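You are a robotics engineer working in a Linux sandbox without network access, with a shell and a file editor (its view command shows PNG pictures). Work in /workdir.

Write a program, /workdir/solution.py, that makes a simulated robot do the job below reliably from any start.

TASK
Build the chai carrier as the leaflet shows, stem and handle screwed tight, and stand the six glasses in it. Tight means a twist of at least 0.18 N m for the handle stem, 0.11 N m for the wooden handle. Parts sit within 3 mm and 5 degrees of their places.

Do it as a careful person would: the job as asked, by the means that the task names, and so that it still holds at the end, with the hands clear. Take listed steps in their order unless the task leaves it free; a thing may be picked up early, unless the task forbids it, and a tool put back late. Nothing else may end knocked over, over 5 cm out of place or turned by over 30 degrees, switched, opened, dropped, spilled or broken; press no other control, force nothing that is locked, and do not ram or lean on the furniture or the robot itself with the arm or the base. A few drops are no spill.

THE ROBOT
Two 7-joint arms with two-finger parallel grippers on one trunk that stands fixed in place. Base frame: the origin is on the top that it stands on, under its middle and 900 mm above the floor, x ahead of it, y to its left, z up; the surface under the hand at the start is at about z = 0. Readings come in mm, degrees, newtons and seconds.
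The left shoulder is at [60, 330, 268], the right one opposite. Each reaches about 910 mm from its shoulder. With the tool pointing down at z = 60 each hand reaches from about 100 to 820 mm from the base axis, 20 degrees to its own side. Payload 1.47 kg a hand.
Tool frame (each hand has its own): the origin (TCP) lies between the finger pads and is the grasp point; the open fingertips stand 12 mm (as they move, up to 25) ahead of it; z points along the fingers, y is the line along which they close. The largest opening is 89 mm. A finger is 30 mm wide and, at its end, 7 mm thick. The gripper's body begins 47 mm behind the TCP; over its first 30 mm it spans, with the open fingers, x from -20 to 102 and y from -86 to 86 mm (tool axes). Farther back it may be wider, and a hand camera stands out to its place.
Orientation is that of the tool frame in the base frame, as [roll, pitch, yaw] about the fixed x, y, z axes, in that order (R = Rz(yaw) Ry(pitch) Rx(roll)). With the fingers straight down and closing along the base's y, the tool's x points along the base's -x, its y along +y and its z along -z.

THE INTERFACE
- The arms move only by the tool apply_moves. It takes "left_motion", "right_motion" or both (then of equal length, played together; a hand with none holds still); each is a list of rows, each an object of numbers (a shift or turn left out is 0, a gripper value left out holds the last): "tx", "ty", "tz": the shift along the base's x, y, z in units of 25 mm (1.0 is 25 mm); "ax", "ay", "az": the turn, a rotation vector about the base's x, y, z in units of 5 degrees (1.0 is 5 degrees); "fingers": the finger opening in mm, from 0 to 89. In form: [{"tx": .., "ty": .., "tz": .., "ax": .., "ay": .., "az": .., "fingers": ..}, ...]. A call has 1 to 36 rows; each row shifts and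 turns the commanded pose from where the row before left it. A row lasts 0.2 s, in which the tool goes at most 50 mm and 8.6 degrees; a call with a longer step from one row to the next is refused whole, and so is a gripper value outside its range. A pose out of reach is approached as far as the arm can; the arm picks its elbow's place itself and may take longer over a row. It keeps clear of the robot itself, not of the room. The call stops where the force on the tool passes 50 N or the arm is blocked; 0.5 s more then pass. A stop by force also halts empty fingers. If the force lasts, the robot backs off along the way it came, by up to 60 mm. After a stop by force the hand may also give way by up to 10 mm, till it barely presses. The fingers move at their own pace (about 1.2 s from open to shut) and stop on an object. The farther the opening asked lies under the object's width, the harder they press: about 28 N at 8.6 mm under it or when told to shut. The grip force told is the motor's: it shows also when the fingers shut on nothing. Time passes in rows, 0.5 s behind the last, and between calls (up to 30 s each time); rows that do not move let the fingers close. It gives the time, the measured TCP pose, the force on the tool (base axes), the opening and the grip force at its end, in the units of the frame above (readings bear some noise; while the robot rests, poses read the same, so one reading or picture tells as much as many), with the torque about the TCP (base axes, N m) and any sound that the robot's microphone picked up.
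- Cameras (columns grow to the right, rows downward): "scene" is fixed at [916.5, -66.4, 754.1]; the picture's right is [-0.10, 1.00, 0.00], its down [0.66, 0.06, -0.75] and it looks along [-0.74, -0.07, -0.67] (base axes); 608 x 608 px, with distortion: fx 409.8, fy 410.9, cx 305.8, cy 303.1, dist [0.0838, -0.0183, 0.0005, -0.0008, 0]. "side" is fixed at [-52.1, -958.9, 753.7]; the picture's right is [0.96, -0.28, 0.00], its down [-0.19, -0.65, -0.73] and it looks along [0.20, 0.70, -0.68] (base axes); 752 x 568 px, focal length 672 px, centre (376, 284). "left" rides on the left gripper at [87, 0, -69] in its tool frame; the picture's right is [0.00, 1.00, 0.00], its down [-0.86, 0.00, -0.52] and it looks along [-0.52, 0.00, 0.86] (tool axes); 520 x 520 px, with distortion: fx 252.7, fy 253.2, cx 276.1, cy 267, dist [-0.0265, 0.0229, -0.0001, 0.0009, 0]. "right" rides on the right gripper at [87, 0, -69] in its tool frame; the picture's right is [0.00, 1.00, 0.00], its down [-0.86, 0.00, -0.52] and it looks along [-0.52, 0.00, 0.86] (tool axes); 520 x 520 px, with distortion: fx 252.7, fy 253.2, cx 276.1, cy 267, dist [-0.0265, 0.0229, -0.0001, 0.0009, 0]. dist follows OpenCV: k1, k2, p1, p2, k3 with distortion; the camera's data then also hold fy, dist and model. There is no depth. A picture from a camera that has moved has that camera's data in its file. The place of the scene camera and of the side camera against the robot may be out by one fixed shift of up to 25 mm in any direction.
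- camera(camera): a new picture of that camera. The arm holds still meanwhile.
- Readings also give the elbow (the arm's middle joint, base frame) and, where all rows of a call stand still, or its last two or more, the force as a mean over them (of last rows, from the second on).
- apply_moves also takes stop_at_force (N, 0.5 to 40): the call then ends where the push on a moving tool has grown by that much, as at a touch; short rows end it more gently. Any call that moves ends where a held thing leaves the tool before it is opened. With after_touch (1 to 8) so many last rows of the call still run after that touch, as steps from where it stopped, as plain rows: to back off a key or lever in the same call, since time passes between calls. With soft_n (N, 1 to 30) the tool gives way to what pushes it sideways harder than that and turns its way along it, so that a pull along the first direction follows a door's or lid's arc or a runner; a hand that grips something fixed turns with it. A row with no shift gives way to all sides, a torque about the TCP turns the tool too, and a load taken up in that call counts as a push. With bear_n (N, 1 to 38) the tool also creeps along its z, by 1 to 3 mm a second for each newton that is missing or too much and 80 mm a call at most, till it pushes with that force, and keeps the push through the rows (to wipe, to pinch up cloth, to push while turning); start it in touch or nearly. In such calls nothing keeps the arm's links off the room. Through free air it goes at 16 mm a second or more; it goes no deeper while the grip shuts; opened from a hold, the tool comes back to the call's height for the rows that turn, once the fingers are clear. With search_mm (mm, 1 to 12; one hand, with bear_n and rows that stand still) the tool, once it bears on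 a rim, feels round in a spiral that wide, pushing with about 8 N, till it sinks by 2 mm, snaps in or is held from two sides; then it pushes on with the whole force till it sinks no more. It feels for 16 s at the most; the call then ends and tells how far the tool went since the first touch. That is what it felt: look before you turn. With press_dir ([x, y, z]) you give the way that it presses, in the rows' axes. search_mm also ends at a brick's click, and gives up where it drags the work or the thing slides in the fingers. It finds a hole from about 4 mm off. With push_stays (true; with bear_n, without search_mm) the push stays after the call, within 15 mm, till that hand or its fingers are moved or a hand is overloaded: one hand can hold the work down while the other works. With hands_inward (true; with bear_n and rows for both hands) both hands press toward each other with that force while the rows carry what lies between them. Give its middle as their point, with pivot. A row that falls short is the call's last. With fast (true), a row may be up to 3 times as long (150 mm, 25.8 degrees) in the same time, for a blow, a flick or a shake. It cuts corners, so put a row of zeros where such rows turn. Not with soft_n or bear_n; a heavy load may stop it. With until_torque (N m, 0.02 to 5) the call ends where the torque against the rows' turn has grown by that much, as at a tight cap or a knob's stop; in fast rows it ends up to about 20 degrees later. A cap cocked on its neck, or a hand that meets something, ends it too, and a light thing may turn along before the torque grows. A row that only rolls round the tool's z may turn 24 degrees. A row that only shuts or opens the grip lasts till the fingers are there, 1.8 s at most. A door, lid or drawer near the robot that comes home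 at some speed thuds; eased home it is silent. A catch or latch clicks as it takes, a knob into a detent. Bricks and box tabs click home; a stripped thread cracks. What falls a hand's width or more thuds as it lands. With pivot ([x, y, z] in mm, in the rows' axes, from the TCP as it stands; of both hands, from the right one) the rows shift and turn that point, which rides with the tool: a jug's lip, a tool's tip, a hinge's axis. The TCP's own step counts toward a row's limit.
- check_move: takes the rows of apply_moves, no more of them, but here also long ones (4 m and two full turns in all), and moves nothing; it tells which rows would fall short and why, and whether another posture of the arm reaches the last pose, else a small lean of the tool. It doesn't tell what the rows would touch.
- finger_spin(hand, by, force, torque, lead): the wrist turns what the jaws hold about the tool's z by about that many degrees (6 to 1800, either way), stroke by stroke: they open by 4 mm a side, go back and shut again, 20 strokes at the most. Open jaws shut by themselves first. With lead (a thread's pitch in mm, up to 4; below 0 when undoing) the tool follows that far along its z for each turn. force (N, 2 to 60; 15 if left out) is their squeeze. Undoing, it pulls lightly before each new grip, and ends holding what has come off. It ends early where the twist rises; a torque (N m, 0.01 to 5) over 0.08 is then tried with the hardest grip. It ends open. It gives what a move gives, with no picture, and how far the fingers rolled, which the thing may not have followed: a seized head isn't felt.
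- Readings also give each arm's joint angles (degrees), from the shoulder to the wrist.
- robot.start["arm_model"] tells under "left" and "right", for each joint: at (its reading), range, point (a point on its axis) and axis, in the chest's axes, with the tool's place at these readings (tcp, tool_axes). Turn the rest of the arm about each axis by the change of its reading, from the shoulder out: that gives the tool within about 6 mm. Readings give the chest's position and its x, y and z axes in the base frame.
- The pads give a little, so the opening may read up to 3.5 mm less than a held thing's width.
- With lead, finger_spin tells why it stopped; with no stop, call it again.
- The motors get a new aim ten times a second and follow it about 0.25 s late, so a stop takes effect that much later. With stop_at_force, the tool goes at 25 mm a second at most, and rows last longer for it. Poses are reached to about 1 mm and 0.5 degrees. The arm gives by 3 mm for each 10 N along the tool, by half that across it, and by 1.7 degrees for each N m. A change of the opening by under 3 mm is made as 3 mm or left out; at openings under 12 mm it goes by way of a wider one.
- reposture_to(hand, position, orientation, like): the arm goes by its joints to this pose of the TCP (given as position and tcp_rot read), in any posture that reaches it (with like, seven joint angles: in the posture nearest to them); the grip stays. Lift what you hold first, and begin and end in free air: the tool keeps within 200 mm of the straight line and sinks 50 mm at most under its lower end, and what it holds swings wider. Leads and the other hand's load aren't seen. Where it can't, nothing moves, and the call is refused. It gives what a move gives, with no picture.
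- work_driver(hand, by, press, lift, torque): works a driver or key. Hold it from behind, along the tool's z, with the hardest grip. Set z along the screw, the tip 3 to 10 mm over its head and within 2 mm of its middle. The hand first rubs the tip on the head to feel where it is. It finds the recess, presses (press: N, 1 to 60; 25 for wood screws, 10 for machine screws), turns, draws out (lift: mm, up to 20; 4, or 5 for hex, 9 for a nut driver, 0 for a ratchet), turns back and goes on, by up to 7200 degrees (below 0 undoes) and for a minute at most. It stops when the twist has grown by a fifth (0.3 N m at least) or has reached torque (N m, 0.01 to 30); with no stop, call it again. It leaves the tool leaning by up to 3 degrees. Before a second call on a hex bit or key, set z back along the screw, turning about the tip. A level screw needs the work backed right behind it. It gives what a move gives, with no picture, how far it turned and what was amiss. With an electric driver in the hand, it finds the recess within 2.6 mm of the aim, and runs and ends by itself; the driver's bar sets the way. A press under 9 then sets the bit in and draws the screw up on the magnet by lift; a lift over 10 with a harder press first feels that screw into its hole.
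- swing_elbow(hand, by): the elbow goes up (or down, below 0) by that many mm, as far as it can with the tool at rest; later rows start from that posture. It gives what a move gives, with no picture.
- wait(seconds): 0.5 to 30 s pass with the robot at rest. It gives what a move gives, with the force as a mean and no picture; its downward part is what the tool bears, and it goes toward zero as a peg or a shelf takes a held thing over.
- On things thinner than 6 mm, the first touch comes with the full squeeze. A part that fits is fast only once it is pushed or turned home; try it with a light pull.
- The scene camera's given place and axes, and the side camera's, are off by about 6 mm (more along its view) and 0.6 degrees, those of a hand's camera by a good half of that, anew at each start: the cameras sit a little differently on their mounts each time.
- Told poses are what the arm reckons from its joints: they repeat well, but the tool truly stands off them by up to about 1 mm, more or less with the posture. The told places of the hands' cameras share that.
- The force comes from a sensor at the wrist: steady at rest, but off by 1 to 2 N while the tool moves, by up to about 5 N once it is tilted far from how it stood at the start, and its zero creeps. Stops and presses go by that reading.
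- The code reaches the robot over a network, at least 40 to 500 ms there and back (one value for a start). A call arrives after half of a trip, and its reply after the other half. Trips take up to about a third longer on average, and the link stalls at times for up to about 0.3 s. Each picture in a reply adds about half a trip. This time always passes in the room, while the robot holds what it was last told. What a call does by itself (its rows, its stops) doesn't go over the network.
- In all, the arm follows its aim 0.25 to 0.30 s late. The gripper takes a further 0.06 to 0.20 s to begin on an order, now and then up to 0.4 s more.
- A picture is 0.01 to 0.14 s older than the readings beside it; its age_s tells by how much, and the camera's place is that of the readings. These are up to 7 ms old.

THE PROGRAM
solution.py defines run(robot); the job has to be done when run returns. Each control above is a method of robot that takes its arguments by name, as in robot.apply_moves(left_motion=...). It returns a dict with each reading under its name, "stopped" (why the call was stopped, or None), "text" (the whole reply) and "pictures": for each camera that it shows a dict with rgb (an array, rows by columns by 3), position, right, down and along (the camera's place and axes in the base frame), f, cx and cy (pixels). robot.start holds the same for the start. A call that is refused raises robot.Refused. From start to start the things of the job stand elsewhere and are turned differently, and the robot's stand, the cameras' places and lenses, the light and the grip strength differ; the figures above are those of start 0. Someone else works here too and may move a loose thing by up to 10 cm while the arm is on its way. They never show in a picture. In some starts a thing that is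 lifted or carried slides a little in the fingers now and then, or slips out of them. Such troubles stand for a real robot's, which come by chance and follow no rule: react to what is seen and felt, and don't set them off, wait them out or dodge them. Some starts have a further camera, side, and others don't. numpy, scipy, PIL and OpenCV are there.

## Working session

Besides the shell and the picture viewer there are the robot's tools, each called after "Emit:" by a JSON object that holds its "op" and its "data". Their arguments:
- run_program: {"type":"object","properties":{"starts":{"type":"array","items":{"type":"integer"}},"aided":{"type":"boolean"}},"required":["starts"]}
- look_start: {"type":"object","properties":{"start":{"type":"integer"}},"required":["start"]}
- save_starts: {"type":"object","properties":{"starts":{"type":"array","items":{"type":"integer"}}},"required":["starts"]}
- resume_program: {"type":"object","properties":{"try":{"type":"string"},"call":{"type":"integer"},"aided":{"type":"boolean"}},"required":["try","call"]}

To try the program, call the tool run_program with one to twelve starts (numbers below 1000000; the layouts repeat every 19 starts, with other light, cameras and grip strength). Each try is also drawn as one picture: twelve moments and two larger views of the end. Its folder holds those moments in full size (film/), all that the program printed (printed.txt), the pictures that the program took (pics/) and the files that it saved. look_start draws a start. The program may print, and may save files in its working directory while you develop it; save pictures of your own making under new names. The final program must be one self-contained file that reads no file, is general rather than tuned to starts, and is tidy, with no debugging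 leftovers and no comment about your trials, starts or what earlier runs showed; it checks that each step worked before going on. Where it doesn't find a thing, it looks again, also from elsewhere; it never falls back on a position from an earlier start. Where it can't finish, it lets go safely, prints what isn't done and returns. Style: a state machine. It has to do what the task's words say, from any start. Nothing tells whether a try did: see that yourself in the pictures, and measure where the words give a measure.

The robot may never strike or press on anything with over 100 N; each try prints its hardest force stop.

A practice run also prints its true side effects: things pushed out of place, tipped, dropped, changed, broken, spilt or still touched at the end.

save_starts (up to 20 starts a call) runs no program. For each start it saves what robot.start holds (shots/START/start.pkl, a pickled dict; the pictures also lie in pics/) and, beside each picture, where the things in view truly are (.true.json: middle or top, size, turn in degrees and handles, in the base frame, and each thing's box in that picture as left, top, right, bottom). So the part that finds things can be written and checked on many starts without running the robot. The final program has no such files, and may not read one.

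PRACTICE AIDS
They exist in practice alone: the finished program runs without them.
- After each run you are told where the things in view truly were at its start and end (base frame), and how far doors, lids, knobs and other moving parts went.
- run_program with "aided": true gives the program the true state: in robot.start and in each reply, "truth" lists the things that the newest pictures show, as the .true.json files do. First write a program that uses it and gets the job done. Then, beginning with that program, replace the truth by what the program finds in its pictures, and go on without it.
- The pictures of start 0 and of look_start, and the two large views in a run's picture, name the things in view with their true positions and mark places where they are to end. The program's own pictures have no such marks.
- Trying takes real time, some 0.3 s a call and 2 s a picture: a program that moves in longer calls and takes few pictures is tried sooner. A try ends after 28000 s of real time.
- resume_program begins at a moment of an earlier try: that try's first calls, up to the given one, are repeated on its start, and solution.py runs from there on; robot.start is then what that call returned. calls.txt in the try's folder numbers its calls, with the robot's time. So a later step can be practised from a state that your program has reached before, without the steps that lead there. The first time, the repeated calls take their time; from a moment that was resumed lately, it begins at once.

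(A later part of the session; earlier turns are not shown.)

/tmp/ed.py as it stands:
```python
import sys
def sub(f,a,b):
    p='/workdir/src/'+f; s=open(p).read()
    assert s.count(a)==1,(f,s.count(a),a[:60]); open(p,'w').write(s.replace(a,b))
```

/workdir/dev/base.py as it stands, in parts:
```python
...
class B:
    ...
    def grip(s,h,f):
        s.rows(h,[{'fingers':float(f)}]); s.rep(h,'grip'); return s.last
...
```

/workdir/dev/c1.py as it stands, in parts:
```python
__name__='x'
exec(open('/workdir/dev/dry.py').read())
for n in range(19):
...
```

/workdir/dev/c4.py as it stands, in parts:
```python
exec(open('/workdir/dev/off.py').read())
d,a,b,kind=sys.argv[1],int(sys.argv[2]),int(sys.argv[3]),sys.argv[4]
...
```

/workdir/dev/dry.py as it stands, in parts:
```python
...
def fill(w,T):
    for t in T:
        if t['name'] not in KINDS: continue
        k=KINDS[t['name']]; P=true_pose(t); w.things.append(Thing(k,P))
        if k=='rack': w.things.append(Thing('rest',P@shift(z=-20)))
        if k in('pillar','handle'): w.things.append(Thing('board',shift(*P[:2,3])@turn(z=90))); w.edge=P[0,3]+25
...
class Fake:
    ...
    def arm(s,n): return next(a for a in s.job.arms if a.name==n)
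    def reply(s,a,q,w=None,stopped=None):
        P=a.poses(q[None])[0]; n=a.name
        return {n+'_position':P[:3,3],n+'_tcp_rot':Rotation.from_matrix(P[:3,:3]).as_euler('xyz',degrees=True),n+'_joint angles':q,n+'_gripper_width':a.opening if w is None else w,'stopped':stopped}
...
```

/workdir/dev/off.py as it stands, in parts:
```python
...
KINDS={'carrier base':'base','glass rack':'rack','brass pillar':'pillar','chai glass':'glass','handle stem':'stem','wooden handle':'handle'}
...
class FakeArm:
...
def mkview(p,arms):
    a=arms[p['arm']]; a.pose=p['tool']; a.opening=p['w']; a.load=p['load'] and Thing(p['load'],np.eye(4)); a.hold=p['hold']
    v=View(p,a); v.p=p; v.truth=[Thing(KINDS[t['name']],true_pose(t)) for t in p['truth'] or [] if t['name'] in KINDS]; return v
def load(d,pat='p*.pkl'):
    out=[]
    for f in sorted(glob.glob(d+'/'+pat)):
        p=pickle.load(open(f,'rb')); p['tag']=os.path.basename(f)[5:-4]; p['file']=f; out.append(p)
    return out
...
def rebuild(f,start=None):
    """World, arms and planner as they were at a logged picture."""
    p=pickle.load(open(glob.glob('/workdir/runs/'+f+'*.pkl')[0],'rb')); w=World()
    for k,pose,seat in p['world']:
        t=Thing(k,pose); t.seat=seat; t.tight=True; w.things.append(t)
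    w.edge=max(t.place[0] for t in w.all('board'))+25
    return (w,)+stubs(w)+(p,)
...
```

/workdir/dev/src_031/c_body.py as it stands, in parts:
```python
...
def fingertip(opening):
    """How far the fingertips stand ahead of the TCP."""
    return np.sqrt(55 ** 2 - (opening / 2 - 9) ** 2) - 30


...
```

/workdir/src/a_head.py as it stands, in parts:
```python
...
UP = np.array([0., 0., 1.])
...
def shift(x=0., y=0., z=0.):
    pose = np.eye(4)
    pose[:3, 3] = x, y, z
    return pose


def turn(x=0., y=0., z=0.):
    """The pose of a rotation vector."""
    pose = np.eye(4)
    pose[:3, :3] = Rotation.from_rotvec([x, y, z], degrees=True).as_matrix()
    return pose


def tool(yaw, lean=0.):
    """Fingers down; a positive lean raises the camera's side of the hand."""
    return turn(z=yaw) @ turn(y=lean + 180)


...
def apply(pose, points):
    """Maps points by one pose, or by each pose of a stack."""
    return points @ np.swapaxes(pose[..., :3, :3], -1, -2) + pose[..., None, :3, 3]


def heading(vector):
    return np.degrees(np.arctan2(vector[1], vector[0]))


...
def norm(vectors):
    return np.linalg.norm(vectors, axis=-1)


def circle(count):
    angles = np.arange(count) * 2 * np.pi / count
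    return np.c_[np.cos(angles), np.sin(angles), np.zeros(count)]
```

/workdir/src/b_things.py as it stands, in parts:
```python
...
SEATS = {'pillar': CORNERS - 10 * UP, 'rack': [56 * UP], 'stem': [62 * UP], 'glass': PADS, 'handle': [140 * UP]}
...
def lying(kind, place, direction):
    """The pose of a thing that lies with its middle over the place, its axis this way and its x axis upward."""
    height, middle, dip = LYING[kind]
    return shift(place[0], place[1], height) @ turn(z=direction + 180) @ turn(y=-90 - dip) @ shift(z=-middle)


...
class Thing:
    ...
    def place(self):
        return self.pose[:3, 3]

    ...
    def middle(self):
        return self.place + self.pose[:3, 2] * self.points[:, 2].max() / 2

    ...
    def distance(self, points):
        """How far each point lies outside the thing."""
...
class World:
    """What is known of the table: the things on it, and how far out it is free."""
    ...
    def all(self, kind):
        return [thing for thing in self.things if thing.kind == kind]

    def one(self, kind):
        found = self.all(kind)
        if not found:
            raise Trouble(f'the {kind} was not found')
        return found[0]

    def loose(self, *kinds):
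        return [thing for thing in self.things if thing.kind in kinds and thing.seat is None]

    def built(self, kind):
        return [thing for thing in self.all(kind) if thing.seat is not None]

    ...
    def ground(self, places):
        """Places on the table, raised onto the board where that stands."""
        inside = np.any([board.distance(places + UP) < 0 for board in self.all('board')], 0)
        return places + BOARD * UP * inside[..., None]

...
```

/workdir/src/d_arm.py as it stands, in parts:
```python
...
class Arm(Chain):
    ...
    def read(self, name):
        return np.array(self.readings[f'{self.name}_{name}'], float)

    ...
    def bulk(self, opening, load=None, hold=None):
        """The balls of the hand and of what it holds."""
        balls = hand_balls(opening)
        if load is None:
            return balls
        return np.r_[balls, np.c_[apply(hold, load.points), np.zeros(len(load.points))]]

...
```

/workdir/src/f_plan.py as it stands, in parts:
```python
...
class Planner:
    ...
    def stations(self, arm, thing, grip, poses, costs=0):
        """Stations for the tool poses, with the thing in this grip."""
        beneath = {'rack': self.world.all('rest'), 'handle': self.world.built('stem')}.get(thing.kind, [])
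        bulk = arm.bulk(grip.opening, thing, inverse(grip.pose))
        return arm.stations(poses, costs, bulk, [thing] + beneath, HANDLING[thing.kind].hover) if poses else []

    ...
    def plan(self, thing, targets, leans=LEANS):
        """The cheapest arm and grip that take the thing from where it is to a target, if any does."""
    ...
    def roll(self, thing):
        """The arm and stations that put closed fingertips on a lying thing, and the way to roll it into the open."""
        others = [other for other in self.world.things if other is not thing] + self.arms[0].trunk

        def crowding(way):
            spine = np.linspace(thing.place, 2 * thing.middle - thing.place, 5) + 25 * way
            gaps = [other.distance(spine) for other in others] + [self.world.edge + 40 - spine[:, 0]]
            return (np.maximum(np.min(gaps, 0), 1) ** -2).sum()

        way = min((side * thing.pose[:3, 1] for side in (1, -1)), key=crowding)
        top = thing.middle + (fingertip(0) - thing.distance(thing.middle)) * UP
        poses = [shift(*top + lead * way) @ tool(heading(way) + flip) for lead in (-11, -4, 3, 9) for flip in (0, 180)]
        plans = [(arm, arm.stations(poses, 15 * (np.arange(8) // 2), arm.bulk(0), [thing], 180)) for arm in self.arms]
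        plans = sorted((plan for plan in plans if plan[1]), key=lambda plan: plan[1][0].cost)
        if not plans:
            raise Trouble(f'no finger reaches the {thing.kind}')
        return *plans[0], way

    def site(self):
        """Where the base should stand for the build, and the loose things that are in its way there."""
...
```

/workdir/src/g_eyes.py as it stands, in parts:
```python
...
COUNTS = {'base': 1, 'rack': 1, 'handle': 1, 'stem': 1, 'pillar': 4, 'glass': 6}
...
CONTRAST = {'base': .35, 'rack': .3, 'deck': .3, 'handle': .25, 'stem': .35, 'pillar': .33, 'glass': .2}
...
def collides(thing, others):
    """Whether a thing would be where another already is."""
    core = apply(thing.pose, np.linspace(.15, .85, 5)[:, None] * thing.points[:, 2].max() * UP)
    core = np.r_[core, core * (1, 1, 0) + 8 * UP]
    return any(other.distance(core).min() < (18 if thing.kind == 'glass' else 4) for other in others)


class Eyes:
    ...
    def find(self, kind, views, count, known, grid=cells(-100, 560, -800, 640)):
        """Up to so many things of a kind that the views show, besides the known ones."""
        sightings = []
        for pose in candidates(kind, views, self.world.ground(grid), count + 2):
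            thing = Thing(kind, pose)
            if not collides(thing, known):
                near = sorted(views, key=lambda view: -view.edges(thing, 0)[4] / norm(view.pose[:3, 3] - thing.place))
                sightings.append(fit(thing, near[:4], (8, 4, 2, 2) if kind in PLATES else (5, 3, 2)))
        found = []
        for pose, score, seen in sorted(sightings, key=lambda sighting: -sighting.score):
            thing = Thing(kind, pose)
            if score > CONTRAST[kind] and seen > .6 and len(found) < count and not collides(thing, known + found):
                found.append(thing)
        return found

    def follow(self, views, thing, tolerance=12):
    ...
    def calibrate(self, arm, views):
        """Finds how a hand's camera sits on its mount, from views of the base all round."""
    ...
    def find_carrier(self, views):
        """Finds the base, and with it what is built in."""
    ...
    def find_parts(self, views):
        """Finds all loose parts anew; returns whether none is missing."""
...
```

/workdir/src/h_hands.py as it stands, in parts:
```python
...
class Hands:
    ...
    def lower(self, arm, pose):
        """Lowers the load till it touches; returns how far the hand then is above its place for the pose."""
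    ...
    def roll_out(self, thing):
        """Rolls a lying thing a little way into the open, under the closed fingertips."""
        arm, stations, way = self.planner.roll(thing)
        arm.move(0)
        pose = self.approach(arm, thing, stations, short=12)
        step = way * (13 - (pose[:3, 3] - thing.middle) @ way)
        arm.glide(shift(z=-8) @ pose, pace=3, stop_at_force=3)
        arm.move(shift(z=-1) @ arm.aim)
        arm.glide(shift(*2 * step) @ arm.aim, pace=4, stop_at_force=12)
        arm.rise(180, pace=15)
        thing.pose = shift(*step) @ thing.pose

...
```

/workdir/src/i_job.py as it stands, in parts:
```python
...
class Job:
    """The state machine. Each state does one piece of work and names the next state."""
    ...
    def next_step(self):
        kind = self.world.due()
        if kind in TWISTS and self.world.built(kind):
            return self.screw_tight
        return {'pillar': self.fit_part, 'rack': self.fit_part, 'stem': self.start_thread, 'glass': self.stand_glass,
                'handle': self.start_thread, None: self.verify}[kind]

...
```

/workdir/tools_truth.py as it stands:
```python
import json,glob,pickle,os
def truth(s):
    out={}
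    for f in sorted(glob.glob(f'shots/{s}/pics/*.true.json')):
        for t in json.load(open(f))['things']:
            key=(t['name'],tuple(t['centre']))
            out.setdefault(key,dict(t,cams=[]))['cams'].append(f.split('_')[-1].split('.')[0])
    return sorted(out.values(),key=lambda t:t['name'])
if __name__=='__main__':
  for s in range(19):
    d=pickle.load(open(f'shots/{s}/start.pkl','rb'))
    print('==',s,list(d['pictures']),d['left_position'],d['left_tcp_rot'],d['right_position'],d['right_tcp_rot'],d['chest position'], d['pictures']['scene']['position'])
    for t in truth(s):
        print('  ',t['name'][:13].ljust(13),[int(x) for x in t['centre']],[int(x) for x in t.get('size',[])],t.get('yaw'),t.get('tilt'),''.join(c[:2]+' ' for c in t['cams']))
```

View /tmp/m.png

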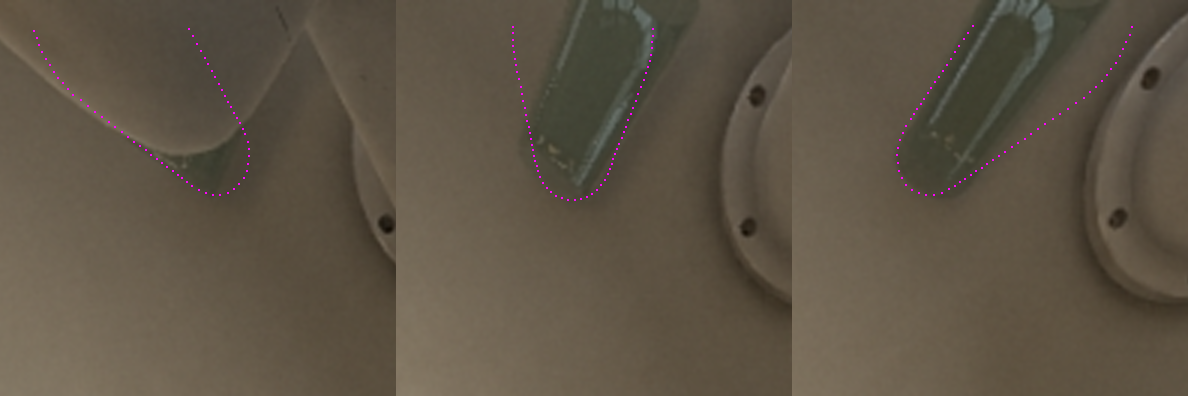

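```bash
cd /workdir && cat > /tmp/e2.py <<'EOF'
exec(open('/tmp/ed.py').read())
sub('g_eyes.py','''        found = []
        for pose, score, seen in sorted(sightings, key=lambda sighting: -sighting.score):
            thing = Thing(kind, pose)
            if score > CONTRAST[kind] and seen > .6 and len(found) < count and not collides(thing, known + found):
                found.append(thing)
        return found
''','''        found = {}
        for pose, score, seen in sorted(sightings, key=lambda sighting: -sighting.score):
            thing = Thing(kind, pose)
            if score > CONTRAST[kind] and not collides(thing, [*known, *found]):
                found[thing] = seen
        return [thing for thing, seen in found.items() if seen > .6][:count]
''')
EOF
python /tmp/e2.py; cat > dev/sv.py <<'EOF'
# replays the surveys of logged runs: sv.py 'GLOB' PART/OF ; prints problems and the margins between true and false sightings
exec(open('/workdir/dev/off.py').read())
if os.environ.get('SUB'):
    a,b=os.environ['SUB'].split('=>'); src=open('/workdir/src/g_eyes.py').read(); assert a in src; exec(src.replace(a,b))
_fit=fit; OLD=lambda d:os.path.basename(d)<'032'; part,of=map(int,sys.argv[2].split('/')); G={}; B={}; E={}; n=0
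for d in sorted(glob.glob('/workdir/runs/'+sys.argv[1]))[part::of]:
    fs=sorted(glob.glob(d+'/p*.pkl')); groups=[]; cur=[]
    if not fs or 'sweep' not in fs[0]: continue
    for f in fs:
        if 'sweep' in f or 'circle' in f:
            cur.append(f)
            if len(cur)==(6 if groups else 12): groups.append(cur); cur=[]
        else: cur=[]
    seen=set()
    for g in groups:
        ps=[pickle.load(open(f,'rb')) for f in g]; arms={n:FakeArm(n) for n in('right','left')}
        if not any(p['truth'] for p in ps) or (len(g)>6 and sum('circle' in f for f in g)!=6): break
        arms['right'].trunk=[Thing('mast',shift())]+[Thing('column',shift(60,s*330)) for s in(-1,1)]
        last=ps[-1]
        for p in ps: arms[p['arm']].mount=p['mount']
        w=World()
        for k,pose,seat in last['world']:
            t=Thing(k,pose); t.seat=seat; t.tight=True
            if k=='handle' and OLD(d): t.pose=pose@turn(z=90)
            w.things.append(t)
        if not w.all('base') or w.built('handle'): continue
        vs=[mkview(p,arms) for p in ps]; e=Eyes(None,w,list(arms.values())); t0=time.time()
        T={(KINDS[t['name']],tuple(t['centre'])):t for p in ps for t in p['truth'] or [] if t['name'] in KINDS}
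        key=tuple(sorted(T))
        if key in seen: continue
        seen.add(key); n+=1
        if len(g)>6: e.calibrate(arms['right'],vs)
        e.find_carrier(vs); S=[]
        def fit(*a,**k): s=_fit(*a,**k); S.append((Thing(a[0].kind,s.pose),s,k or len(a)>3)); return s
        ok=e.find_parts(vs); fit=_fit; out=[]
        miss=lambda t:min([norm(t.middle-u['centre']) for (k,_),u in T.items() if k==t.kind]+[999])
        for t in w.things:
            if t.kind in COUNTS and t.seat is None and miss(t)<999:
                if miss(t)>5: out.append('%s%s miss %.0f'%(t.kind,t.middle.round(),miss(t)))
                else: E.setdefault(t.kind,[]).append(miss(t)); G.setdefault(t.kind,[]).append(max([s.score for u,s,_ in S if u.kind==t.kind and norm(u.middle-t.middle)<.01]+[0]))
        for t,s,other in S:
            if not other and t.kind in COUNTS and s.seen>.6 and 8<miss(t)<999 and not collides(t,[u for u in w.things if u.kind==t.kind]): B.setdefault(t.kind,[]).append(s.score)
        if out or not ok: print(d[-12:],g[0][-14:-10],ok,out,flush=True)
print(n,'surveys')
for k in G: print(k,'err %.1f/%.1f'%(np.mean(E[k]),max(E[k])),'good',np.percentile(G[k],[0,5,50]).round(2).tolist(),'bad',np.sort(B.get(k,[0]))[-3:].round(2).tolist())
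EOF
export OMP_NUM_THREADS=1 OPENBLAS_NUM_THREADS=1; ls -d runs/*/ | awk -F_ '{print $1}' | uniq -c | tail -12 | tr '\n' ' '; (python dev/sv.py '0[23]*' 0/1 > /tmp/a.txt 2>&1 &  SUB='near[:4]=>near[:6]' python dev/sv.py '0[23]*' 0/1 > /tmp/b.txt 2>&1; wait); cat /tmp/a.txt /tmp/b.txt | cut -c1-170
```

```text
     12 runs/021       3 runs/022      12 runs/023       2 runs/024       1 runs/025      12 runs/026       1 runs/027      12 runs/028       2 runs/029       2 runs/030      10 runs/031       1 runs/032 s/022_start0 p016 False ['pillar[ 349. -367.    7.] miss 17']
s/022_start0 p032 False ['pillar[ 348. -367.    7.] miss 16']
s/022_start0 p048 False []
s/022_start2 p000 True ['stem[154.  36.  13.] miss 6', 'pillar[ 385. -459.    7.] miss 31', 'glass[220. 152.  42.] miss 5']
s/022_start2 p016 False ['pillar[ 259. -485.    7.] miss 11']
s/022_start2 p032 False ['pillar[ 259. -468.    7.] miss 10']
s/022_start2 p048 False []
s/022_start2 p064 False ['pillar[ 256. -471.    7.] miss 11']
s/022_start2 p082 False ['pillar[ 256. -471.    7.] miss 11']
s/022_start2 p099 False ['pillar[ 256. -471.    7.] miss 10']
s/022_start4 p036 False []
/023_start10 p000 True ['pillar[ 375. -466.   36.] miss 6', 'pillar[ 384. -461.    7.] miss 31']
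/023_start11 p000 True ['glass[411. 192.  42.] miss 5']
s/023_start2 p000 True ['stem[153.  36.  13.] miss 6', 'pillar[ 374. -427.   36.] miss 5', 'pillar[ 385. -459.    7.] miss 31', 'pillar[ 375. -467.   36.] miss 5', 'glass
s/023_start2 p026 False []
s/023_start2 p040 False []
s/023_start6 p000 True ['handle[ 432. -466.   16.] miss 22']
026_start104 p000 True ['stem[ 218. -111.   13.] miss 6', 'pillar[ 448. -444.    7.] miss 38', 'pillar[ 447. -487.    7.] miss 36', 'pillar[ 430. -493.   36.] miss 8', 'p
026_start105 p000 False ['pillar[ 384. -546.   36.] miss 6', 'pillar[ 389. -463.    7.] miss 31']
026_start106 p000 True ['stem[120. 123.  13.] miss 7', 'glass[413. 189.  42.] miss 7', 'glass[247. 205.  42.] miss 7', 'glass[381.  82.  42.] miss 7']
/026_start96 p000 True ['glass[385. 252.  42.] miss 5', 'glass[372. 355.  42.] miss 5']
/026_start99 p000 False ['pillar[ 424. -279.   36.] miss 5', 'pillar[ 423. -316.   36.] miss 7']
/028_start12 p000 True ['glass[356.  39.  42.] miss 6']
/028_start14 p000 True ['pillar[ 438. -311.    7.] miss 32', 'glass[114.  84.  42.] miss 5']
s/028_start2 p000 True ['stem[153.  37.  13.] miss 6', 'pillar[ 385. -460.    7.] miss 31']
s/028_start4 p000 False []
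/029_start12 p000 True ['glass[357.  39.  42.] miss 6']
030_start107 p000 True ['glass[316. 274.  42.] miss 8', 'glass[146.  65.  42.] miss 6', 'glass[346.  33.  42.] miss 9', 'glass[ 79. -92.  42.] miss 7']
030_start115 p000 True ['glass[283. 309.  42.] miss 8', 'glass[381. 358.  42.] miss 6', 'glass[307. 187.  42.] miss 6']
031_start109 p000 True ['pillar[ 439. -310.    7.] miss 32', 'pillar[ 434. -396.   36.] miss 7', 'glass[336. 250.  42.] miss 5']
031_start110 p000 True ['stem[398. 308.  13.] miss 6', 'glass[313. 227.  42.] miss 6', 'glass[269. 352.  42.] miss 6', 'glass[ 77. 134.  42.] miss 7']
031_start110 p049 False []
031_start110 p059 False []
031_start111 p000 True ['glass[127. 206.  42.] miss 6']
031_start117 p000 True ['glass[375. 281.  42.] miss 6', 'glass[359. 402.  42.] miss 7']
031_start122 p000 True ['glass[351.  -6.  42.] miss 5']
031_start123 p000 True ['stem[ 219. -117.   13.] miss 7', 'pillar[ 453. -452.    7.] miss 38', 'pillar[ 451. -406.    7.] miss 39', 'pillar[ 452. -496.    7.] miss 37', '
031_start134 p000 True ['glass[189. 287.  42.] miss 5', 'glass[278. 304.  42.] miss 5', 'glass[390. 253.  42.] miss 5']
134 surveys
base err 0.9/2.3 good [0.0, 0.0, 0.0] bad [0]
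rack err 1.3/5.0 good [0.51, 0.55, 0.64] bad [0.39, 0.39, 0.39]
handle err 1.2/2.7 good [0.52, 0.59, 0.74] bad [0.34, 0.36, 0.36]
stem err 1.8/4.7 good [0.39, 0.45, 0.58] bad [0.37, 0.37, 0.42]
pillar err 1.5/4.9 good [0.34, 0.39, 0.58] bad [0.45, 0.45, 0.45]
glass err 1.9/5.0 good [0.22, 0.31, 0.42] bad [0.2, 0.24, 0.24]
s/022_start0 p016 False ['pillar[ 349. -367.    7.] miss 17']
s/022_start0 p032 False ['pillar[ 348. -367.    7.] miss 16']
s/022_start0 p048 False []
s/022_start2 p000 True ['stem[153.  37.  13.] miss 5', 'pillar[ 375. -427.   36.] miss 5', 'pillar[ 375. -467.   36.] miss 5']
s/022_start2 p016 False ['pillar[ 259. -485.    7.] miss 11']
s/022_start2 p032 False ['pillar[ 259. -468.    7.] miss 10']
s/022_start2 p048 False []
s/022_start2 p064 False ['pillar[ 256. -471.    7.] miss 11']
s/022_start2 p082 False ['pillar[ 256. -471.    7.] miss 11']
s/022_start2 p099 False ['pillar[ 256. -471.    7.] miss 10']
s/022_start4 p036 False []
/023_start10 p000 True ['pillar[ 376. -466.   36.] miss 5', 'pillar[ 375. -506.   36.] miss 6']
/023_start11 p000 True ['glass[378.  85.  42.] miss 5', 'glass[411. 192.  42.] miss 5']
s/023_start2 p000 True ['pillar[ 374. -427.   36.] miss 6', 'pillar[ 375. -467.   36.] miss 6']
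s/023_start2 p026 False []
s/023_start2 p040 False []
s/023_start6 p000 True ['handle[ 431. -466.   16.] miss 22']
026_start104 p000 True ['handle[ 430. -546.   32.] miss 6', 'stem[ 218. -111.   13.] miss 6', 'pillar[ 431. -415.   36.] miss 5', 'pillar[ 447. -487.    7.] miss 36', 'gl
026_start105 p000 True ['pillar[ 383. -466.   36.] miss 5', 'pillar[ 385. -433.   36.] miss 7']
026_start106 p000 True ['stem[120. 123.  13.] miss 6', 'glass[380.  81.  42.] miss 8', 'glass[248. 205.  42.] miss 6', 'glass[413. 189.  42.] miss 7']
/026_start96 p000 True ['glass[372. 355.  42.] miss 5']
/028_start14 p000 False []
s/028_start2 p000 True ['stem[154.  37.  13.] miss 6']
030_start107 p000 False ['pillar[ 425. -372.   36.] miss 8', 'glass[316. 274.  42.] miss 8']
030_start115 p000 True ['glass[283. 309.  42.] miss 8', 'glass[191. 292.  42.] miss 5', 'glass[306. 187.  42.] miss 5', 'glass[381. 358.  42.] miss 6']
031_start109 p000 False []
031_start110 p000 True ['stem[398. 309.  13.] miss 5', 'glass[269. 352.  42.] miss 6', 'glass[313. 228.  42.] miss 6', 'glass[ 78. 135.  42.] miss 6']
031_start110 p049 False []
031_start110 p059 False []
031_start111 p000 True ['handle[ 435. -461.   16.] miss 19', 'glass[127. 207.  42.] miss 6']
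031_start117 p000 True ['glass[376. 281.  42.] miss 6', 'glass[359. 402.  42.] miss 7', 'glass[231. 229.  42.] miss 5']
031_start123 p000 True ['handle[ 437. -554.   32.] miss 8', 'stem[ 218. -116.   13.] miss 6', 'pillar[ 436. -420.   36.] miss 7', 'pillar[ 453. -452.    7.] miss 38', 'pi
031_start134 p000 True ['glass[278. 304.  42.] miss 5', 'glass[189. 287.  42.] miss 5']
134 surveys
base err 0.9/2.3 good [0.0, 0.0, 0.0] bad [0]
rack err 1.1/2.8 good [0.5, 0.52, 0.61] bad [0.39, 0.39, 0.39]
handle err 1.2/3.8 good [0.47, 0.51, 0.73] bad [0.45, 0.48, 0.51]
stem err 1.7/5.0 good [0.35, 0.43, 0.56] bad [0.33, 0.34, 0.34]
pillar err 1.4/4.8 good [0.35, 0.41, 0.57] bad [0.37, 0.4, 0.48]
glass err 1.8/5.0 good [0.24, 0.31, 0.41] bad [0.2, 0.24, 0.24]
```

```bash
cd /workdir && python - <<'EOF'
p='dev/sv.py'; s=open(p).read()
s=s.replace("if len(g)>6: e.calibrate(arms['right'],vs)","if len(g)>6:\n            try: e.calibrate(arms['left'],vs); e.calibrate(arms['right'],vs)\n            except Trouble as t: print(d[-12:],t); break")
open(p,'w').write(s)
EOF
export OMP_NUM_THREADS=1 OPENBLAS_NUM_THREADS=1; (python dev/sv.py '0[23][013-9]*' 0/1 > /tmp/a.txt 2>&1 &  SUB='near[:4]=>near[:6]' python dev/sv.py '0[23][013-9]*' 0/1 > /tmp/b.txt 2>&1; wait); cat /tmp/a.txt /tmp/b.txt | cut -c1-170
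```

```text
s/023_start2 p000 True ['pillar[ 388. -462.    7.] miss 31']
s/023_start2 p026 False []
s/023_start2 p040 False []
026_start104 p000 True ['pillar[ 449. -451.    7.] miss 36', 'pillar[ 449. -495.    7.] miss 36']
/028_start17 p000 True ['pillar[ 387. -472.    7.] miss 31']
s/028_start2 p000 True ['pillar[ 389. -464.    7.] miss 31']
031_start110 p049 False []
031_start110 p059 False []
031_start123 p000 True ['pillar[ 449. -451.    7.] miss 36']
119 surveys
base err 0.8/2.1 good [0.0, 0.0, 0.0] bad [0]
rack err 1.1/2.9 good [0.53, 0.59, 0.66] bad [0.34, 0.36, 0.39]
handle err 1.1/2.6 good [0.66, 0.69, 0.74] bad [0.32, 0.33, 0.34]
stem err 1.1/2.5 good [0.46, 0.5, 0.66] bad [0.37, 0.38, 0.42]
pillar err 1.0/3.6 good [0.44, 0.52, 0.66] bad [0.46, 0.46, 0.46]
glass err 1.3/3.4 good [0.3, 0.36, 0.44] bad [0.2, 0.24, 0.24]
s/023_start2 p026 False []
s/023_start2 p040 False []
031_start110 p049 False []
031_start110 p059 False []
031_start123 p000 True ['pillar[ 449. -451.    7.] miss 36']
119 surveys
base err 0.8/2.1 good [0.0, 0.0, 0.0] bad [0]
rack err 1.0/2.5 good [0.55, 0.59, 0.64] bad [0.34, 0.34, 0.39]
handle err 1.1/3.4 good [0.63, 0.68, 0.74] bad [0.33, 0.34, 0.5]
stem err 1.0/2.1 good [0.46, 0.52, 0.65] bad [0.35, 0.35, 0.38]
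pillar err 0.9/3.6 good [0.44, 0.55, 0.66] bad [0.44, 0.45, 0.45]
glass err 1.3/3.1 good [0.3, 0.36, 0.44] bad [0.2, 0.24, 0.24]
```

```bash
cd /workdir && sed -i 's/near\[:4\]/near[:6]/' src/g_eyes.py && cat > dev/tiph.py <<'EOF'
# toppled handle / stray things next to the nearly finished carrier: full dry recovery.  tiph.py A:B kind
__name__='x'
exec(open('/workdir/dev/dry.py').read())
KIND=sys.argv[2]; res=[]
def scene(n,upto):
    r=Fake(n); j=r.job=Job(r); w=j.world; fill(w,truth(n)); pose,_=j.planner.site(); b=w.one('base'); b.pose=pose
    for k in upto:
        for t,p in zip(w.loose(k),SEATS[k]): t.seat=shift(*p); t.pose=pose@t.seat; t.tight=True
    for a in j.arms: a.readings.update(r.reply(a,a.PARK,60)); a.aim=a.pose
    E=j.eyes; E.look=lambda a:0; E.follow=lambda v,t,*a,**k:t.pose; E.follow_carrier=E.shows=lambda *a,**k:True; E.newcomers=E.inspect=lambda *a,**k:False
    H=j.hands; g0=H.grasp; H.gauge=lambda a,pose:H.lower(a,shift(z=6)@shift(*9*a.aim[:3,1])@pose); ev=[]
    def grasp(t,plan):
        r.width[plan.arm.name]=min(plan.grip.width,plan.grip.opening); ev.append('%s%s%.0f/%.0f'%('UsD'[int(t.pose[2,2]<.5)+int(t.pose[2,2]<-.5)],plan.arm.name[0],np.degrees(np.arccos(-plan.grip.pose[2,2])),plan.cost)); g0(t,plan)
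    H.grasp=grasp; r0=H.roll_out
    def roll(t): ev.append('roll'); r0(t)
    H.roll_out=roll
    def screw(a): a.load.tight=True
    H.screw=screw
    return j,w,ev
for n in range(*map(int,sys.argv[1].split(':'))):
    rng=np.random.default_rng(n); out=[]
    for trial in range(int(os.environ.get('N',4))):
        j,w,ev=scene(n,{'handle':('pillar','rack','stem','glass'),'glass':('pillar','rack','stem','glass'),'pillar':()}[KIND]); t=w.all(KIND)[-1]; c=t.place.copy(); trunk=j.arms[0].trunk; t.seat=None
        if KIND=='pillar':
            for u,p in zip(w.loose('pillar')[:3],SEATS['pillar']): u.seat=shift(*p); u.pose=w.one('base').pose@u.seat
        for _ in range(500):
            a=rng.uniform(0,360)
            if KIND=='handle':
                p=w.ground(np.r_[c[:2]+rng.normal(size=2)*40,0][None])[0]
                t.pose=shift(z=p[2])@(lying('handle',p,a) if trial%2 else shift(p[0],p[1],32)@turn(z=a)@turn(y=180))
            else: t.pose=lying(KIND,(w.edge+rng.uniform(0,70),rng.uniform(-300,350) if KIND=='glass' else c[1]+rng.normal()*80),a)
            P=apply(t.pose,t.points)
            if min(o.distance(P).min() for o in w.things+trunk if o is not t)>-.5: break
        at=t.middle.round(); state=j.next_step(); ok='many'
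        try:
            for k in range(8):
                if t.seat is not None: ok='ok'; break
                state=state()
        except Trouble as e: ok=str(e)
        res.append(ok); out.append(f"{at if ok!='ok' else ''}{' '.join(ev)}{'' if ok=='ok' else ' !'+ok}")
    print(n,' | '.join(out),flush=True)
print({k:res.count(k) for k in set(res)})
EOF
export OMP_NUM_THREADS=1 OPENBLAS_NUM_THREADS=1; (python dev/tiph.py 0:10 handle > /tmp/a.txt 2>&1 &  python dev/tiph.py 10:19 handle > /tmp/b.txt 2>&1; wait); cat /tmp/a.txt /tmp/b.txt | cut -c1-250
```

```text
0 Dr120/122 sr30/30 Ul0/12 | sr90/76 sr30/28 Ul0/12 | Dr120/150 sr30/30 Ul0/12 | sr90/82 sr30/30 Ul0/12
1 Dr120/210 sl30/40 Ul0/16 | sr90/65 sl30/38 Ur0/19 | Dl120/193 sl30/40 Ur0/21 | sr90/75 sl30/38 Ur0/19
2 Dr120/137 sl30/35 Ul0/11 | sr90/129 sr30/29 Ur0/12 | Dr120/157 sl30/35 Ul0/11 | sr30/30 Ul0/13
3 Dr120/208 sl30/50 Ur0/20 | sr30/187 sl60/52 Ur0/15 | roll Dr120/145 sl30/49 Ur0/20 | [ 362. -291.   11.]roll roll roll roll roll roll roll roll !many
4 roll Dl150/142 sl60/40 Ur0/15 | sr120/173 sl30/40 Ur0/16 | Dr150/169 sl60/45 Ur0/16 | sr60/170 sl30/36 Ul0/11
5 roll Dl120/154 sl30/35 Ul0/11 | sl60/109 sl30/33 Ur0/13 | roll Dr120/178 sl60/38 Ur0/16 | [ 439. -403.   11.]roll !no finger reaches the handle
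6 Dr120/128 sl30/35 Ur0/12 | sr90/79 sr30/30 Ul0/12 | Dl150/151 sl30/42 Ur0/16 | [ 492. -448.   11.]roll roll roll !no finger reaches the handle
7 Dr120/133 sr30/29 Ul0/12 | sr90/137 sr30/27 Ul0/12 | Dr120/148 sr30/29 Ul0/12 | [ 382. -568.   11.]roll roll roll roll roll roll roll roll !many
8 [ 427. -494.   32.]Dr150/273 !the arm fell short | [ 362. -494.   11.]roll roll roll roll roll roll roll roll !many | Dr150/209 sl30/32 Ur0/12 | sr90/64 sr30/28 Ul0/12
9 [ 439. -618.   16.]Dr150/226 !the arm fell short | sr120/157 sl30/33 Ur0/11 | Dr150/163 sl30/30 Ur0/11 | sr120/136 sl30/33 Ur0/11
{'ok': 33, 'many': 3, 'the arm fell short': 2, 'no finger reaches the handle': 2}
10 Dr120/117 sl30/35 Ul0/12 | roll sr90/76 sl30/33 Ur0/12 | Dr120/125 sl30/35 Ul0/12 | sr120/126 sl30/35 Ul0/12
11 Dr120/120 sr30/30 Ul0/12 | [ 497. -551.   11.]roll roll roll !no finger reaches the handle | Dr120/113 sr30/30 Ul0/12 | roll roll sr150/251 sl30/32 Ul0/11
12 [ 494. -600.   16.]roll roll !no finger reaches the handle | [ 454. -533.   27.]roll roll roll roll roll roll roll roll !many | Dr120/215 sr30/30 Ul0/12 | sr90/72 sr30/28 Ul0/12
13 Dr120/148 sr30/54 Ul0/13 | roll sr90/85 sr30/31 Ur0/14 | Dl120/184 sr30/42 Ul0/13 | sr90/107 sr30/32 Ul0/13
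14 roll Dr120/149 sl30/36 Ur0/12 | sr30/49 Ur0/13 | Dr120/151 sl30/35 Ul0/12 | sr90/96 sl30/38 Ur0/12
15 [ 460. -509.   16.]roll !no finger reaches the handle | [ 463. -503.   11.]roll roll roll roll roll roll roll roll !many | roll roll roll roll Dr120/149 sl30/33 Ur0/12 | sr90/109 sl30/37 Ur0/16
16 roll Dr150/238 sl30/37 Ur0/16 | roll sr90/83 sl30/36 Ur0/12 | Dr120/141 sl30/35 Ul0/12 | [ 471. -507.   11.]sr60/166 !the right hand cannot get there
17 roll Dr120/257 sr30/32 Ul0/13 | sr90/84 sr30/29 Ur0/12 | Dr120/134 sl30/34 Ul0/11 | [ 435. -605.   11.]roll roll roll roll roll roll roll roll !no finger reaches the handle
18 [ 510. -415.   16.]roll roll roll roll roll roll roll roll !many | sr60/113 sr30/26 Ul0/13 | roll Dl150/201 sr30/39 Ul0/13 | [ 499. -425.   11.]roll roll roll !no finger reaches the handle
{'ok': 27, 'many': 3, 'the right hand cannot get there': 1, 'no finger reaches the handle': 5}
```

```bash
cd /workdir && cat > /tmp/e3.py <<'EOF'
exec(open('/tmp/ed.py').read())
sub('f_plan.py','''        way = min((side * thing.pose[:3, 1] for side in (1, -1)), key=crowding)
        top = thing.middle + (fingertip(0) - thing.distance(thing.middle)) * UP
''','''        way = min(circle(12) if thing.kind == 'handle' else np.outer((1, -1), thing.pose[:3, 1]), key=crowding)
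        plumb = thing.middle + np.outer(range(40), UP)
        top = plumb[thing.distance(plumb) < 0][-1] + fingertip(0) * UP
''')
sub('f_plan.py','''closed fingertips on a lying thing, and the way to roll it into the open."""''','''closed fingertips on a toppled thing, and its way into the open."""''')
sub('h_hands.py','''"""Rolls a lying thing a little way''','''"""Rolls or drags a toppled thing a little way''')
EOF
python /tmp/e3.py; sed -i "s/        except Trouble as e: ok=str(e)/        except Trouble as e:\n            import traceback; ok=str(e)+'@'+'.'.join(f.name for f in traceback.extract_tb(e.__traceback__)[-3:])/" dev/tiph.py
export OMP_NUM_THREADS=1 OPENBLAS_NUM_THREADS=1; (python dev/tiph.py 0:10 handle > /tmp/a.txt 2>&1 &  python dev/tiph.py 10:19 handle > /tmp/b.txt 2>&1; wait); cat /tmp/a.txt /tmp/b.txt | tr '|' '\n' | grep '!\|{' | cut -c1-200
```

```text
8 [ 427. -494.   32.]Dr150/273 !the arm fell short@pick.rise.move 
9 [ 439. -618.   16.]Dr150/226 !the arm fell short@pick.rise.move 
{'the arm fell short@pick.rise.move': 2, 'ok': 38}
 [ 454. -533.   27.]roll roll roll roll roll roll roll roll !many 
16 [ 502. -467.   16.]roll roll roll roll roll roll roll roll !many 
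 [ 471. -507.   11.]sr60/166 !the right hand cannot get there@grasp.approach.hover
18 [ 510. -415.   16.]roll roll roll roll roll roll roll roll !many 
 [ 499. -425.   11.]roll roll roll roll roll roll roll roll !many
{'the right hand cannot get there@grasp.approach.hover': 1, 'ok': 31, 'many': 4}
```

```bash
cd /workdir; export OMP_NUM_THREADS=1 OPENBLAS_NUM_THREADS=1; (N=2 python dev/tiph.py 0:19 glass > /tmp/a.txt 2>&1 &  N=2 python dev/tiph.py 0:19 pillar > /tmp/b.txt 2>&1; wait); head -6 /tmp/a.txt /tmp/b.txt | cut -c1-200; cat /tmp/a.txt /tmp/b.txt | tr '|' '\n' | grep '!\|{' | cut -c1-200
```

```text
==> /tmp/a.txt <==
0 sr75/129 sl45/28 Ur0/21 | sl90/101 sr45/31 Ul0/19
1 sl30/45 Ul0/20 | sr90/90 sl45/31 Ul0/20
2 roll roll sl45/65 Ur0/17 | sl110/83 sr45/30 Ur0/17
3 sl90/101 sl45/41 Ur0/21 | sl75/146 sr45/48 Ul0/19
4 sl90/87 sr45/35 Ur0/19 | sl90/83 sr45/35 Ur0/19
5 sr115/160 sl45/37 Ur0/18 | roll sr90/122 sl45/28 Ur0/18

==> /tmp/b.txt <==
0 sr90/135 sr45/29 | sr90/123 sl45/40
1 sl45/45 | sr90/142 sr45/31
2 [ 425. -583.    7.]roll roll roll !no finger reaches the pillar@roll.roll_out.roll | sr110/110 sl30/45
3 sr90/164 sr45/23 | Ul0/45 sr75/114
4 sr110/131 sl45/27 | sr90/142 sl45/27
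5 sr75/114 | sr110/109 sl45/25
 [475. 268.  24.]roll !no finger reaches the glass@roll.roll_out.roll
 [ 440. -212.   24.]roll roll roll !no finger reaches the glass@roll.roll_out.roll
12 [ 520. -177.   24.]roll roll roll roll roll roll roll sr90/127 !many 
 [459. 315.  24.]roll !no finger reaches the glass@roll.roll_out.roll
{'no finger reaches the glass@roll.roll_out.roll': 3, 'many': 1, 'ok': 34}
2 [ 425. -583.    7.]roll roll roll !no finger reaches the pillar@roll.roll_out.roll 
{'no finger reaches the pillar@roll.roll_out.roll': 1, 'ok': 37}
```

```bash
cd /workdir && cat > /tmp/e4.py <<'EOF'
exec(open('/tmp/ed.py').read())
sub('f_plan.py','''            gaps = [other.distance(spine) for other in others] + [self.world.edge + 40 - spine[:, 0]]
            return (np.maximum(np.min(gaps, 0), 1) ** -2).sum()
''','''            gaps = np.min([other.distance(spine) for other in others], 0)
            return (np.maximum(gaps, 1) ** -2 + np.maximum(0, spine[:, 0] - self.world.edge + 20) / 3000).sum()
''')
EOF
python /tmp/e4.py; export OMP_NUM_THREADS=1 OPENBLAS_NUM_THREADS=1; (N=2 python dev/tiph.py 0:19 glass > /tmp/a.txt 2>&1; python dev/tip.py 0:19 | tail -1 >> /tmp/a.txt) &  (N=2 python dev/tiph.py 0:19 pillar > /tmp/b.txt 2>&1; python dev/tiph.py 10:19 handle >> /tmp/b.txt 2>&1); wait;  cat /tmp/a.txt /tmp/b.txt | tr '|' '\n' | grep '!\|{' | cut -c1-200
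```

```text
 [475. 268.  24.]roll !no finger reaches the glass@roll.roll_out.roll
 [ 440. -212.   24.]roll roll roll roll roll roll roll roll !many
12 [ 520. -177.   24.]roll roll roll roll roll roll roll roll !many 
 [459. 315.  24.]roll !no finger reaches the glass@roll.roll_out.roll
{'no finger reaches the glass@roll.roll_out.roll': 2, 'ok': 34, 'many': 2}
{0: 190, 1: 15, 2: 5, 'many': 6, 4: 2, 3: 1, 'X': 7}
{'ok': 38}
 [ 454. -533.   27.]roll !no finger reaches the handle@roll.roll_out.roll 
 [ 471. -507.   11.]sr60/166 !the right hand cannot get there@grasp.approach.hover
18 [ 510. -415.   16.]roll roll roll roll roll roll roll roll !many 
 [ 499. -425.   11.]roll roll roll roll roll roll roll roll !many
{'the right hand cannot get there@grasp.approach.hover': 1, 'many': 2, 'ok': 32, 'no finger reaches the handle@roll.roll_out.roll': 1}
```

```bash
cd /workdir && cat > dev/c5.py <<'EOF'
import sys; sys.argv=['x','0:0','glass']
exec(open('/workdir/dev/tiph.py').read())
for n in range(19):
  rng=np.random.default_rng(n)
  for trial in range(2):
    j,w,ev=scene(n,('pillar','rack','stem','glass')); t=w.all(KIND)[-1]; trunk=j.arms[0].trunk; t.seat=None
    for _ in range(500):
        a=rng.uniform(0,360); t.pose=lying(KIND,(w.edge+rng.uniform(0,70),rng.uniform(-300,350)),a); P=apply(t.pose,t.points)
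        if min(o.distance(P).min() for o in w.things+trunk if o is not t)>-.5: break
    if tuple(t.middle.round()[:2]) in((475,268),(459,315),(440,-212),(520,-177)):
        print(n,'edge',w.edge,t.middle,'dir',heading(t.pose[:,2]),'base',w.one('base').place,heading(w.one('base').pose[:,0]))
        for k in range(4):
            try: arm,st,way=j.planner.roll(t)
            except Trouble: print('  X'); break
            print('  ',t.middle,way*10,arm.name,[(round(s.cost),round(heading(-s.pose[:,0])),round((s.pose[:3,3]-t.middle)@way)) for s in st])
            t.pose=shift(*way*(13-(st[0].pose[:3,3]-t.middle)@way))@t.pose
EOF
python dev/c5.py | cut -c1-200
```

```text
{}
7 edge 454.0 [475. 268.  24.] dir 81.0745883966131 base [ 304. -204.    0.] -89.99999999999999
  X
10 edge 404.0 [ 440. -212.   24.] dir 53.7415643095273 base [ 305. -239.    0.] -99.0
   [ 440. -212.   24.] [-8.  6. -0.] right [(46, -36, -11), (61, -36, -4), (76, -36, 3), (91, -36, 9)]
   [ 421. -197.   24.] [ 8. -6.  0.] right [(77, -36, -4), (81, -36, 3), (93, -36, 9)]
   [ 434. -208.   24.] [ 8. -6.  0.] right [(49, -36, -11), (62, -36, -4), (76, -36, 3), (91, -36, 9)]
   [ 454. -222.   24.] [-8.  6. -0.] right [(46, -36, -11), (61, -36, -4), (76, -36, 3), (91, -36, 9)]
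12 edge 454.0 [ 520. -177.   24.] dir 90.29680491904057 base [ 274. -200.    0.] -89.99999999999999
   [ 520. -177.   24.] [-10.  -0.  -0.] right [(68, 0, -11), (83, 0, -4), (98, 0, 3), (112, 0, 9)]
   [ 496. -177.   24.] [-10.  -0.  -0.] right [(67, 0, -11), (82, 0, -4), (96, 0, 3), (111, 0, 9)]
   [ 472. -177.   24.] [-10.  -0.  -0.] right [(66, 0, -11), (81, 0, -4), (96, 0, 3), (111, 0, 9)]
   [ 448. -177.   24.] [-10.  -0.  -0.] right [(66, 0, -11), (75, 0, 3), (75, 0, 9), (77, 0, -4)]
13 edge 454.0 [459. 315.  24.] dir 94.12069010993154 base [210. -91.   0.] -75.0
  X
```

```bash
cd /workdir && cat > /tmp/e5.py <<'EOF'
exec(open('/tmp/ed.py').read())
sub('f_plan.py','''        poses = [shift(*top + lead * way) @ tool(heading(way) + flip) for lead in (-11, -4, 3, 9) for flip in (0, 180)]
        plans = [(arm, arm.stations(poses, 15 * (np.arange(8) // 2), arm.bulk(0), [thing], 180)) for arm in self.arms]
''','''        costs, poses = zip(*[(2 * lead + abs(skew) / 2, shift(*top + lead * way) @ tool(heading(way) + flip + skew))
                             for lead in (-11, -4, 3, 9) for flip in (0, 180) for skew in (0, -25, 25)])
        plans = [(arm, arm.stations(poses, np.array(costs), arm.bulk(0), [thing], 180)) for arm in self.arms]
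''')
EOF
python /tmp/e5.py; export OMP_NUM_THREADS=1 OPENBLAS_NUM_THREADS=1; (N=2 python dev/tiph.py 0:19 glass > /tmp/a.txt 2>&1; python dev/tip.py 0:19 | tail -1 >> /tmp/a.txt) &  (python dev/dry.py 0:19 > /tmp/b.txt 2>&1); wait;  cat /tmp/a.txt | tr '|' '\n' | grep '!\|{' | cut -c1-200; cut -c1-150 /tmp/b.txt
```

```text
 [ 440. -212.   24.]roll roll roll roll roll roll roll roll !many
12 [ 520. -177.   24.]roll roll roll roll roll roll roll roll !many 
{'ok': 36, 'many': 2}
{0: 190, 1: 15, 2: 5, 3: 2, 4: 2, 'X': 7, 'many': 5}
0 OK  sim 849 cpu 20 put stem[185. 120.]_; put stem[275.  15.]  
1 OK  sim 905 cpu 22 put base[218. -33.]; put stem[200. 135.]; put handle[245. 165.]  
2 OK  sim 891 cpu 16 put glass[260.  60.]; put base[ 308. -238.]; put stem[125. -90.]  
3 OK  sim 932 cpu 30 put stem[110. -90.]_; put stem[ 125. -105.]; put handle[305. 240.]  
4 OK  sim 867 cpu 21 put stem[350. -75.]_; put stem[ 380. -120.]  
5 OK  sim 898 cpu 26 put stem[380. 105.]_; put stem[335. 105.]; put handle[305. 135.]  
6 OK  sim 872 cpu 18 put stem[110. -75.]_; put stem[215. 105.]  
7 OK  sim 879 cpu 19 put stem[140. 105.]_; put stem[170. 120.]  
8 OK  sim 890 cpu 22 put base[ 274. -185.]; put stem[200. 135.]_; put stem[110. -90.]  
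9 OK  sim 849 cpu 17 put base[ 294. -251.]; put stem[245. 180.]  
10 OK  sim 863 cpu 14 put base[ 305. -239.]; put stem[140. -60.]  
11 OK  sim 855 cpu 16 put base[ 286. -195.]; put stem[110. -90.]  
12 OK  sim 837 cpu 19 grasp stem[ 148. -223.]_ right cost 139 grip 15 ; put stem[410. -90.]_; put stem[215.  -0.]  
13 OK  sim 869 cpu 16 put base[210. -91.]; put stem[410. -30.]  
14 OK  sim 865 cpu 20 put stem[305.  90.]_; put stem[110. -90.]  
15 OK  sim 860 cpu 17 put stem[170. 105.]  
16 OK  sim 884 cpu 22 put stem[245. 180.]_; put stem[110. -45.]  
17 OK  sim 856 cpu 15 put base[ 314. -244.]; put stem[155. 135.]  
18 OK  sim 912 cpu 21 put glass[305.  45.]; put stem[215.  90.]_; put stem[245. 150.]  
```

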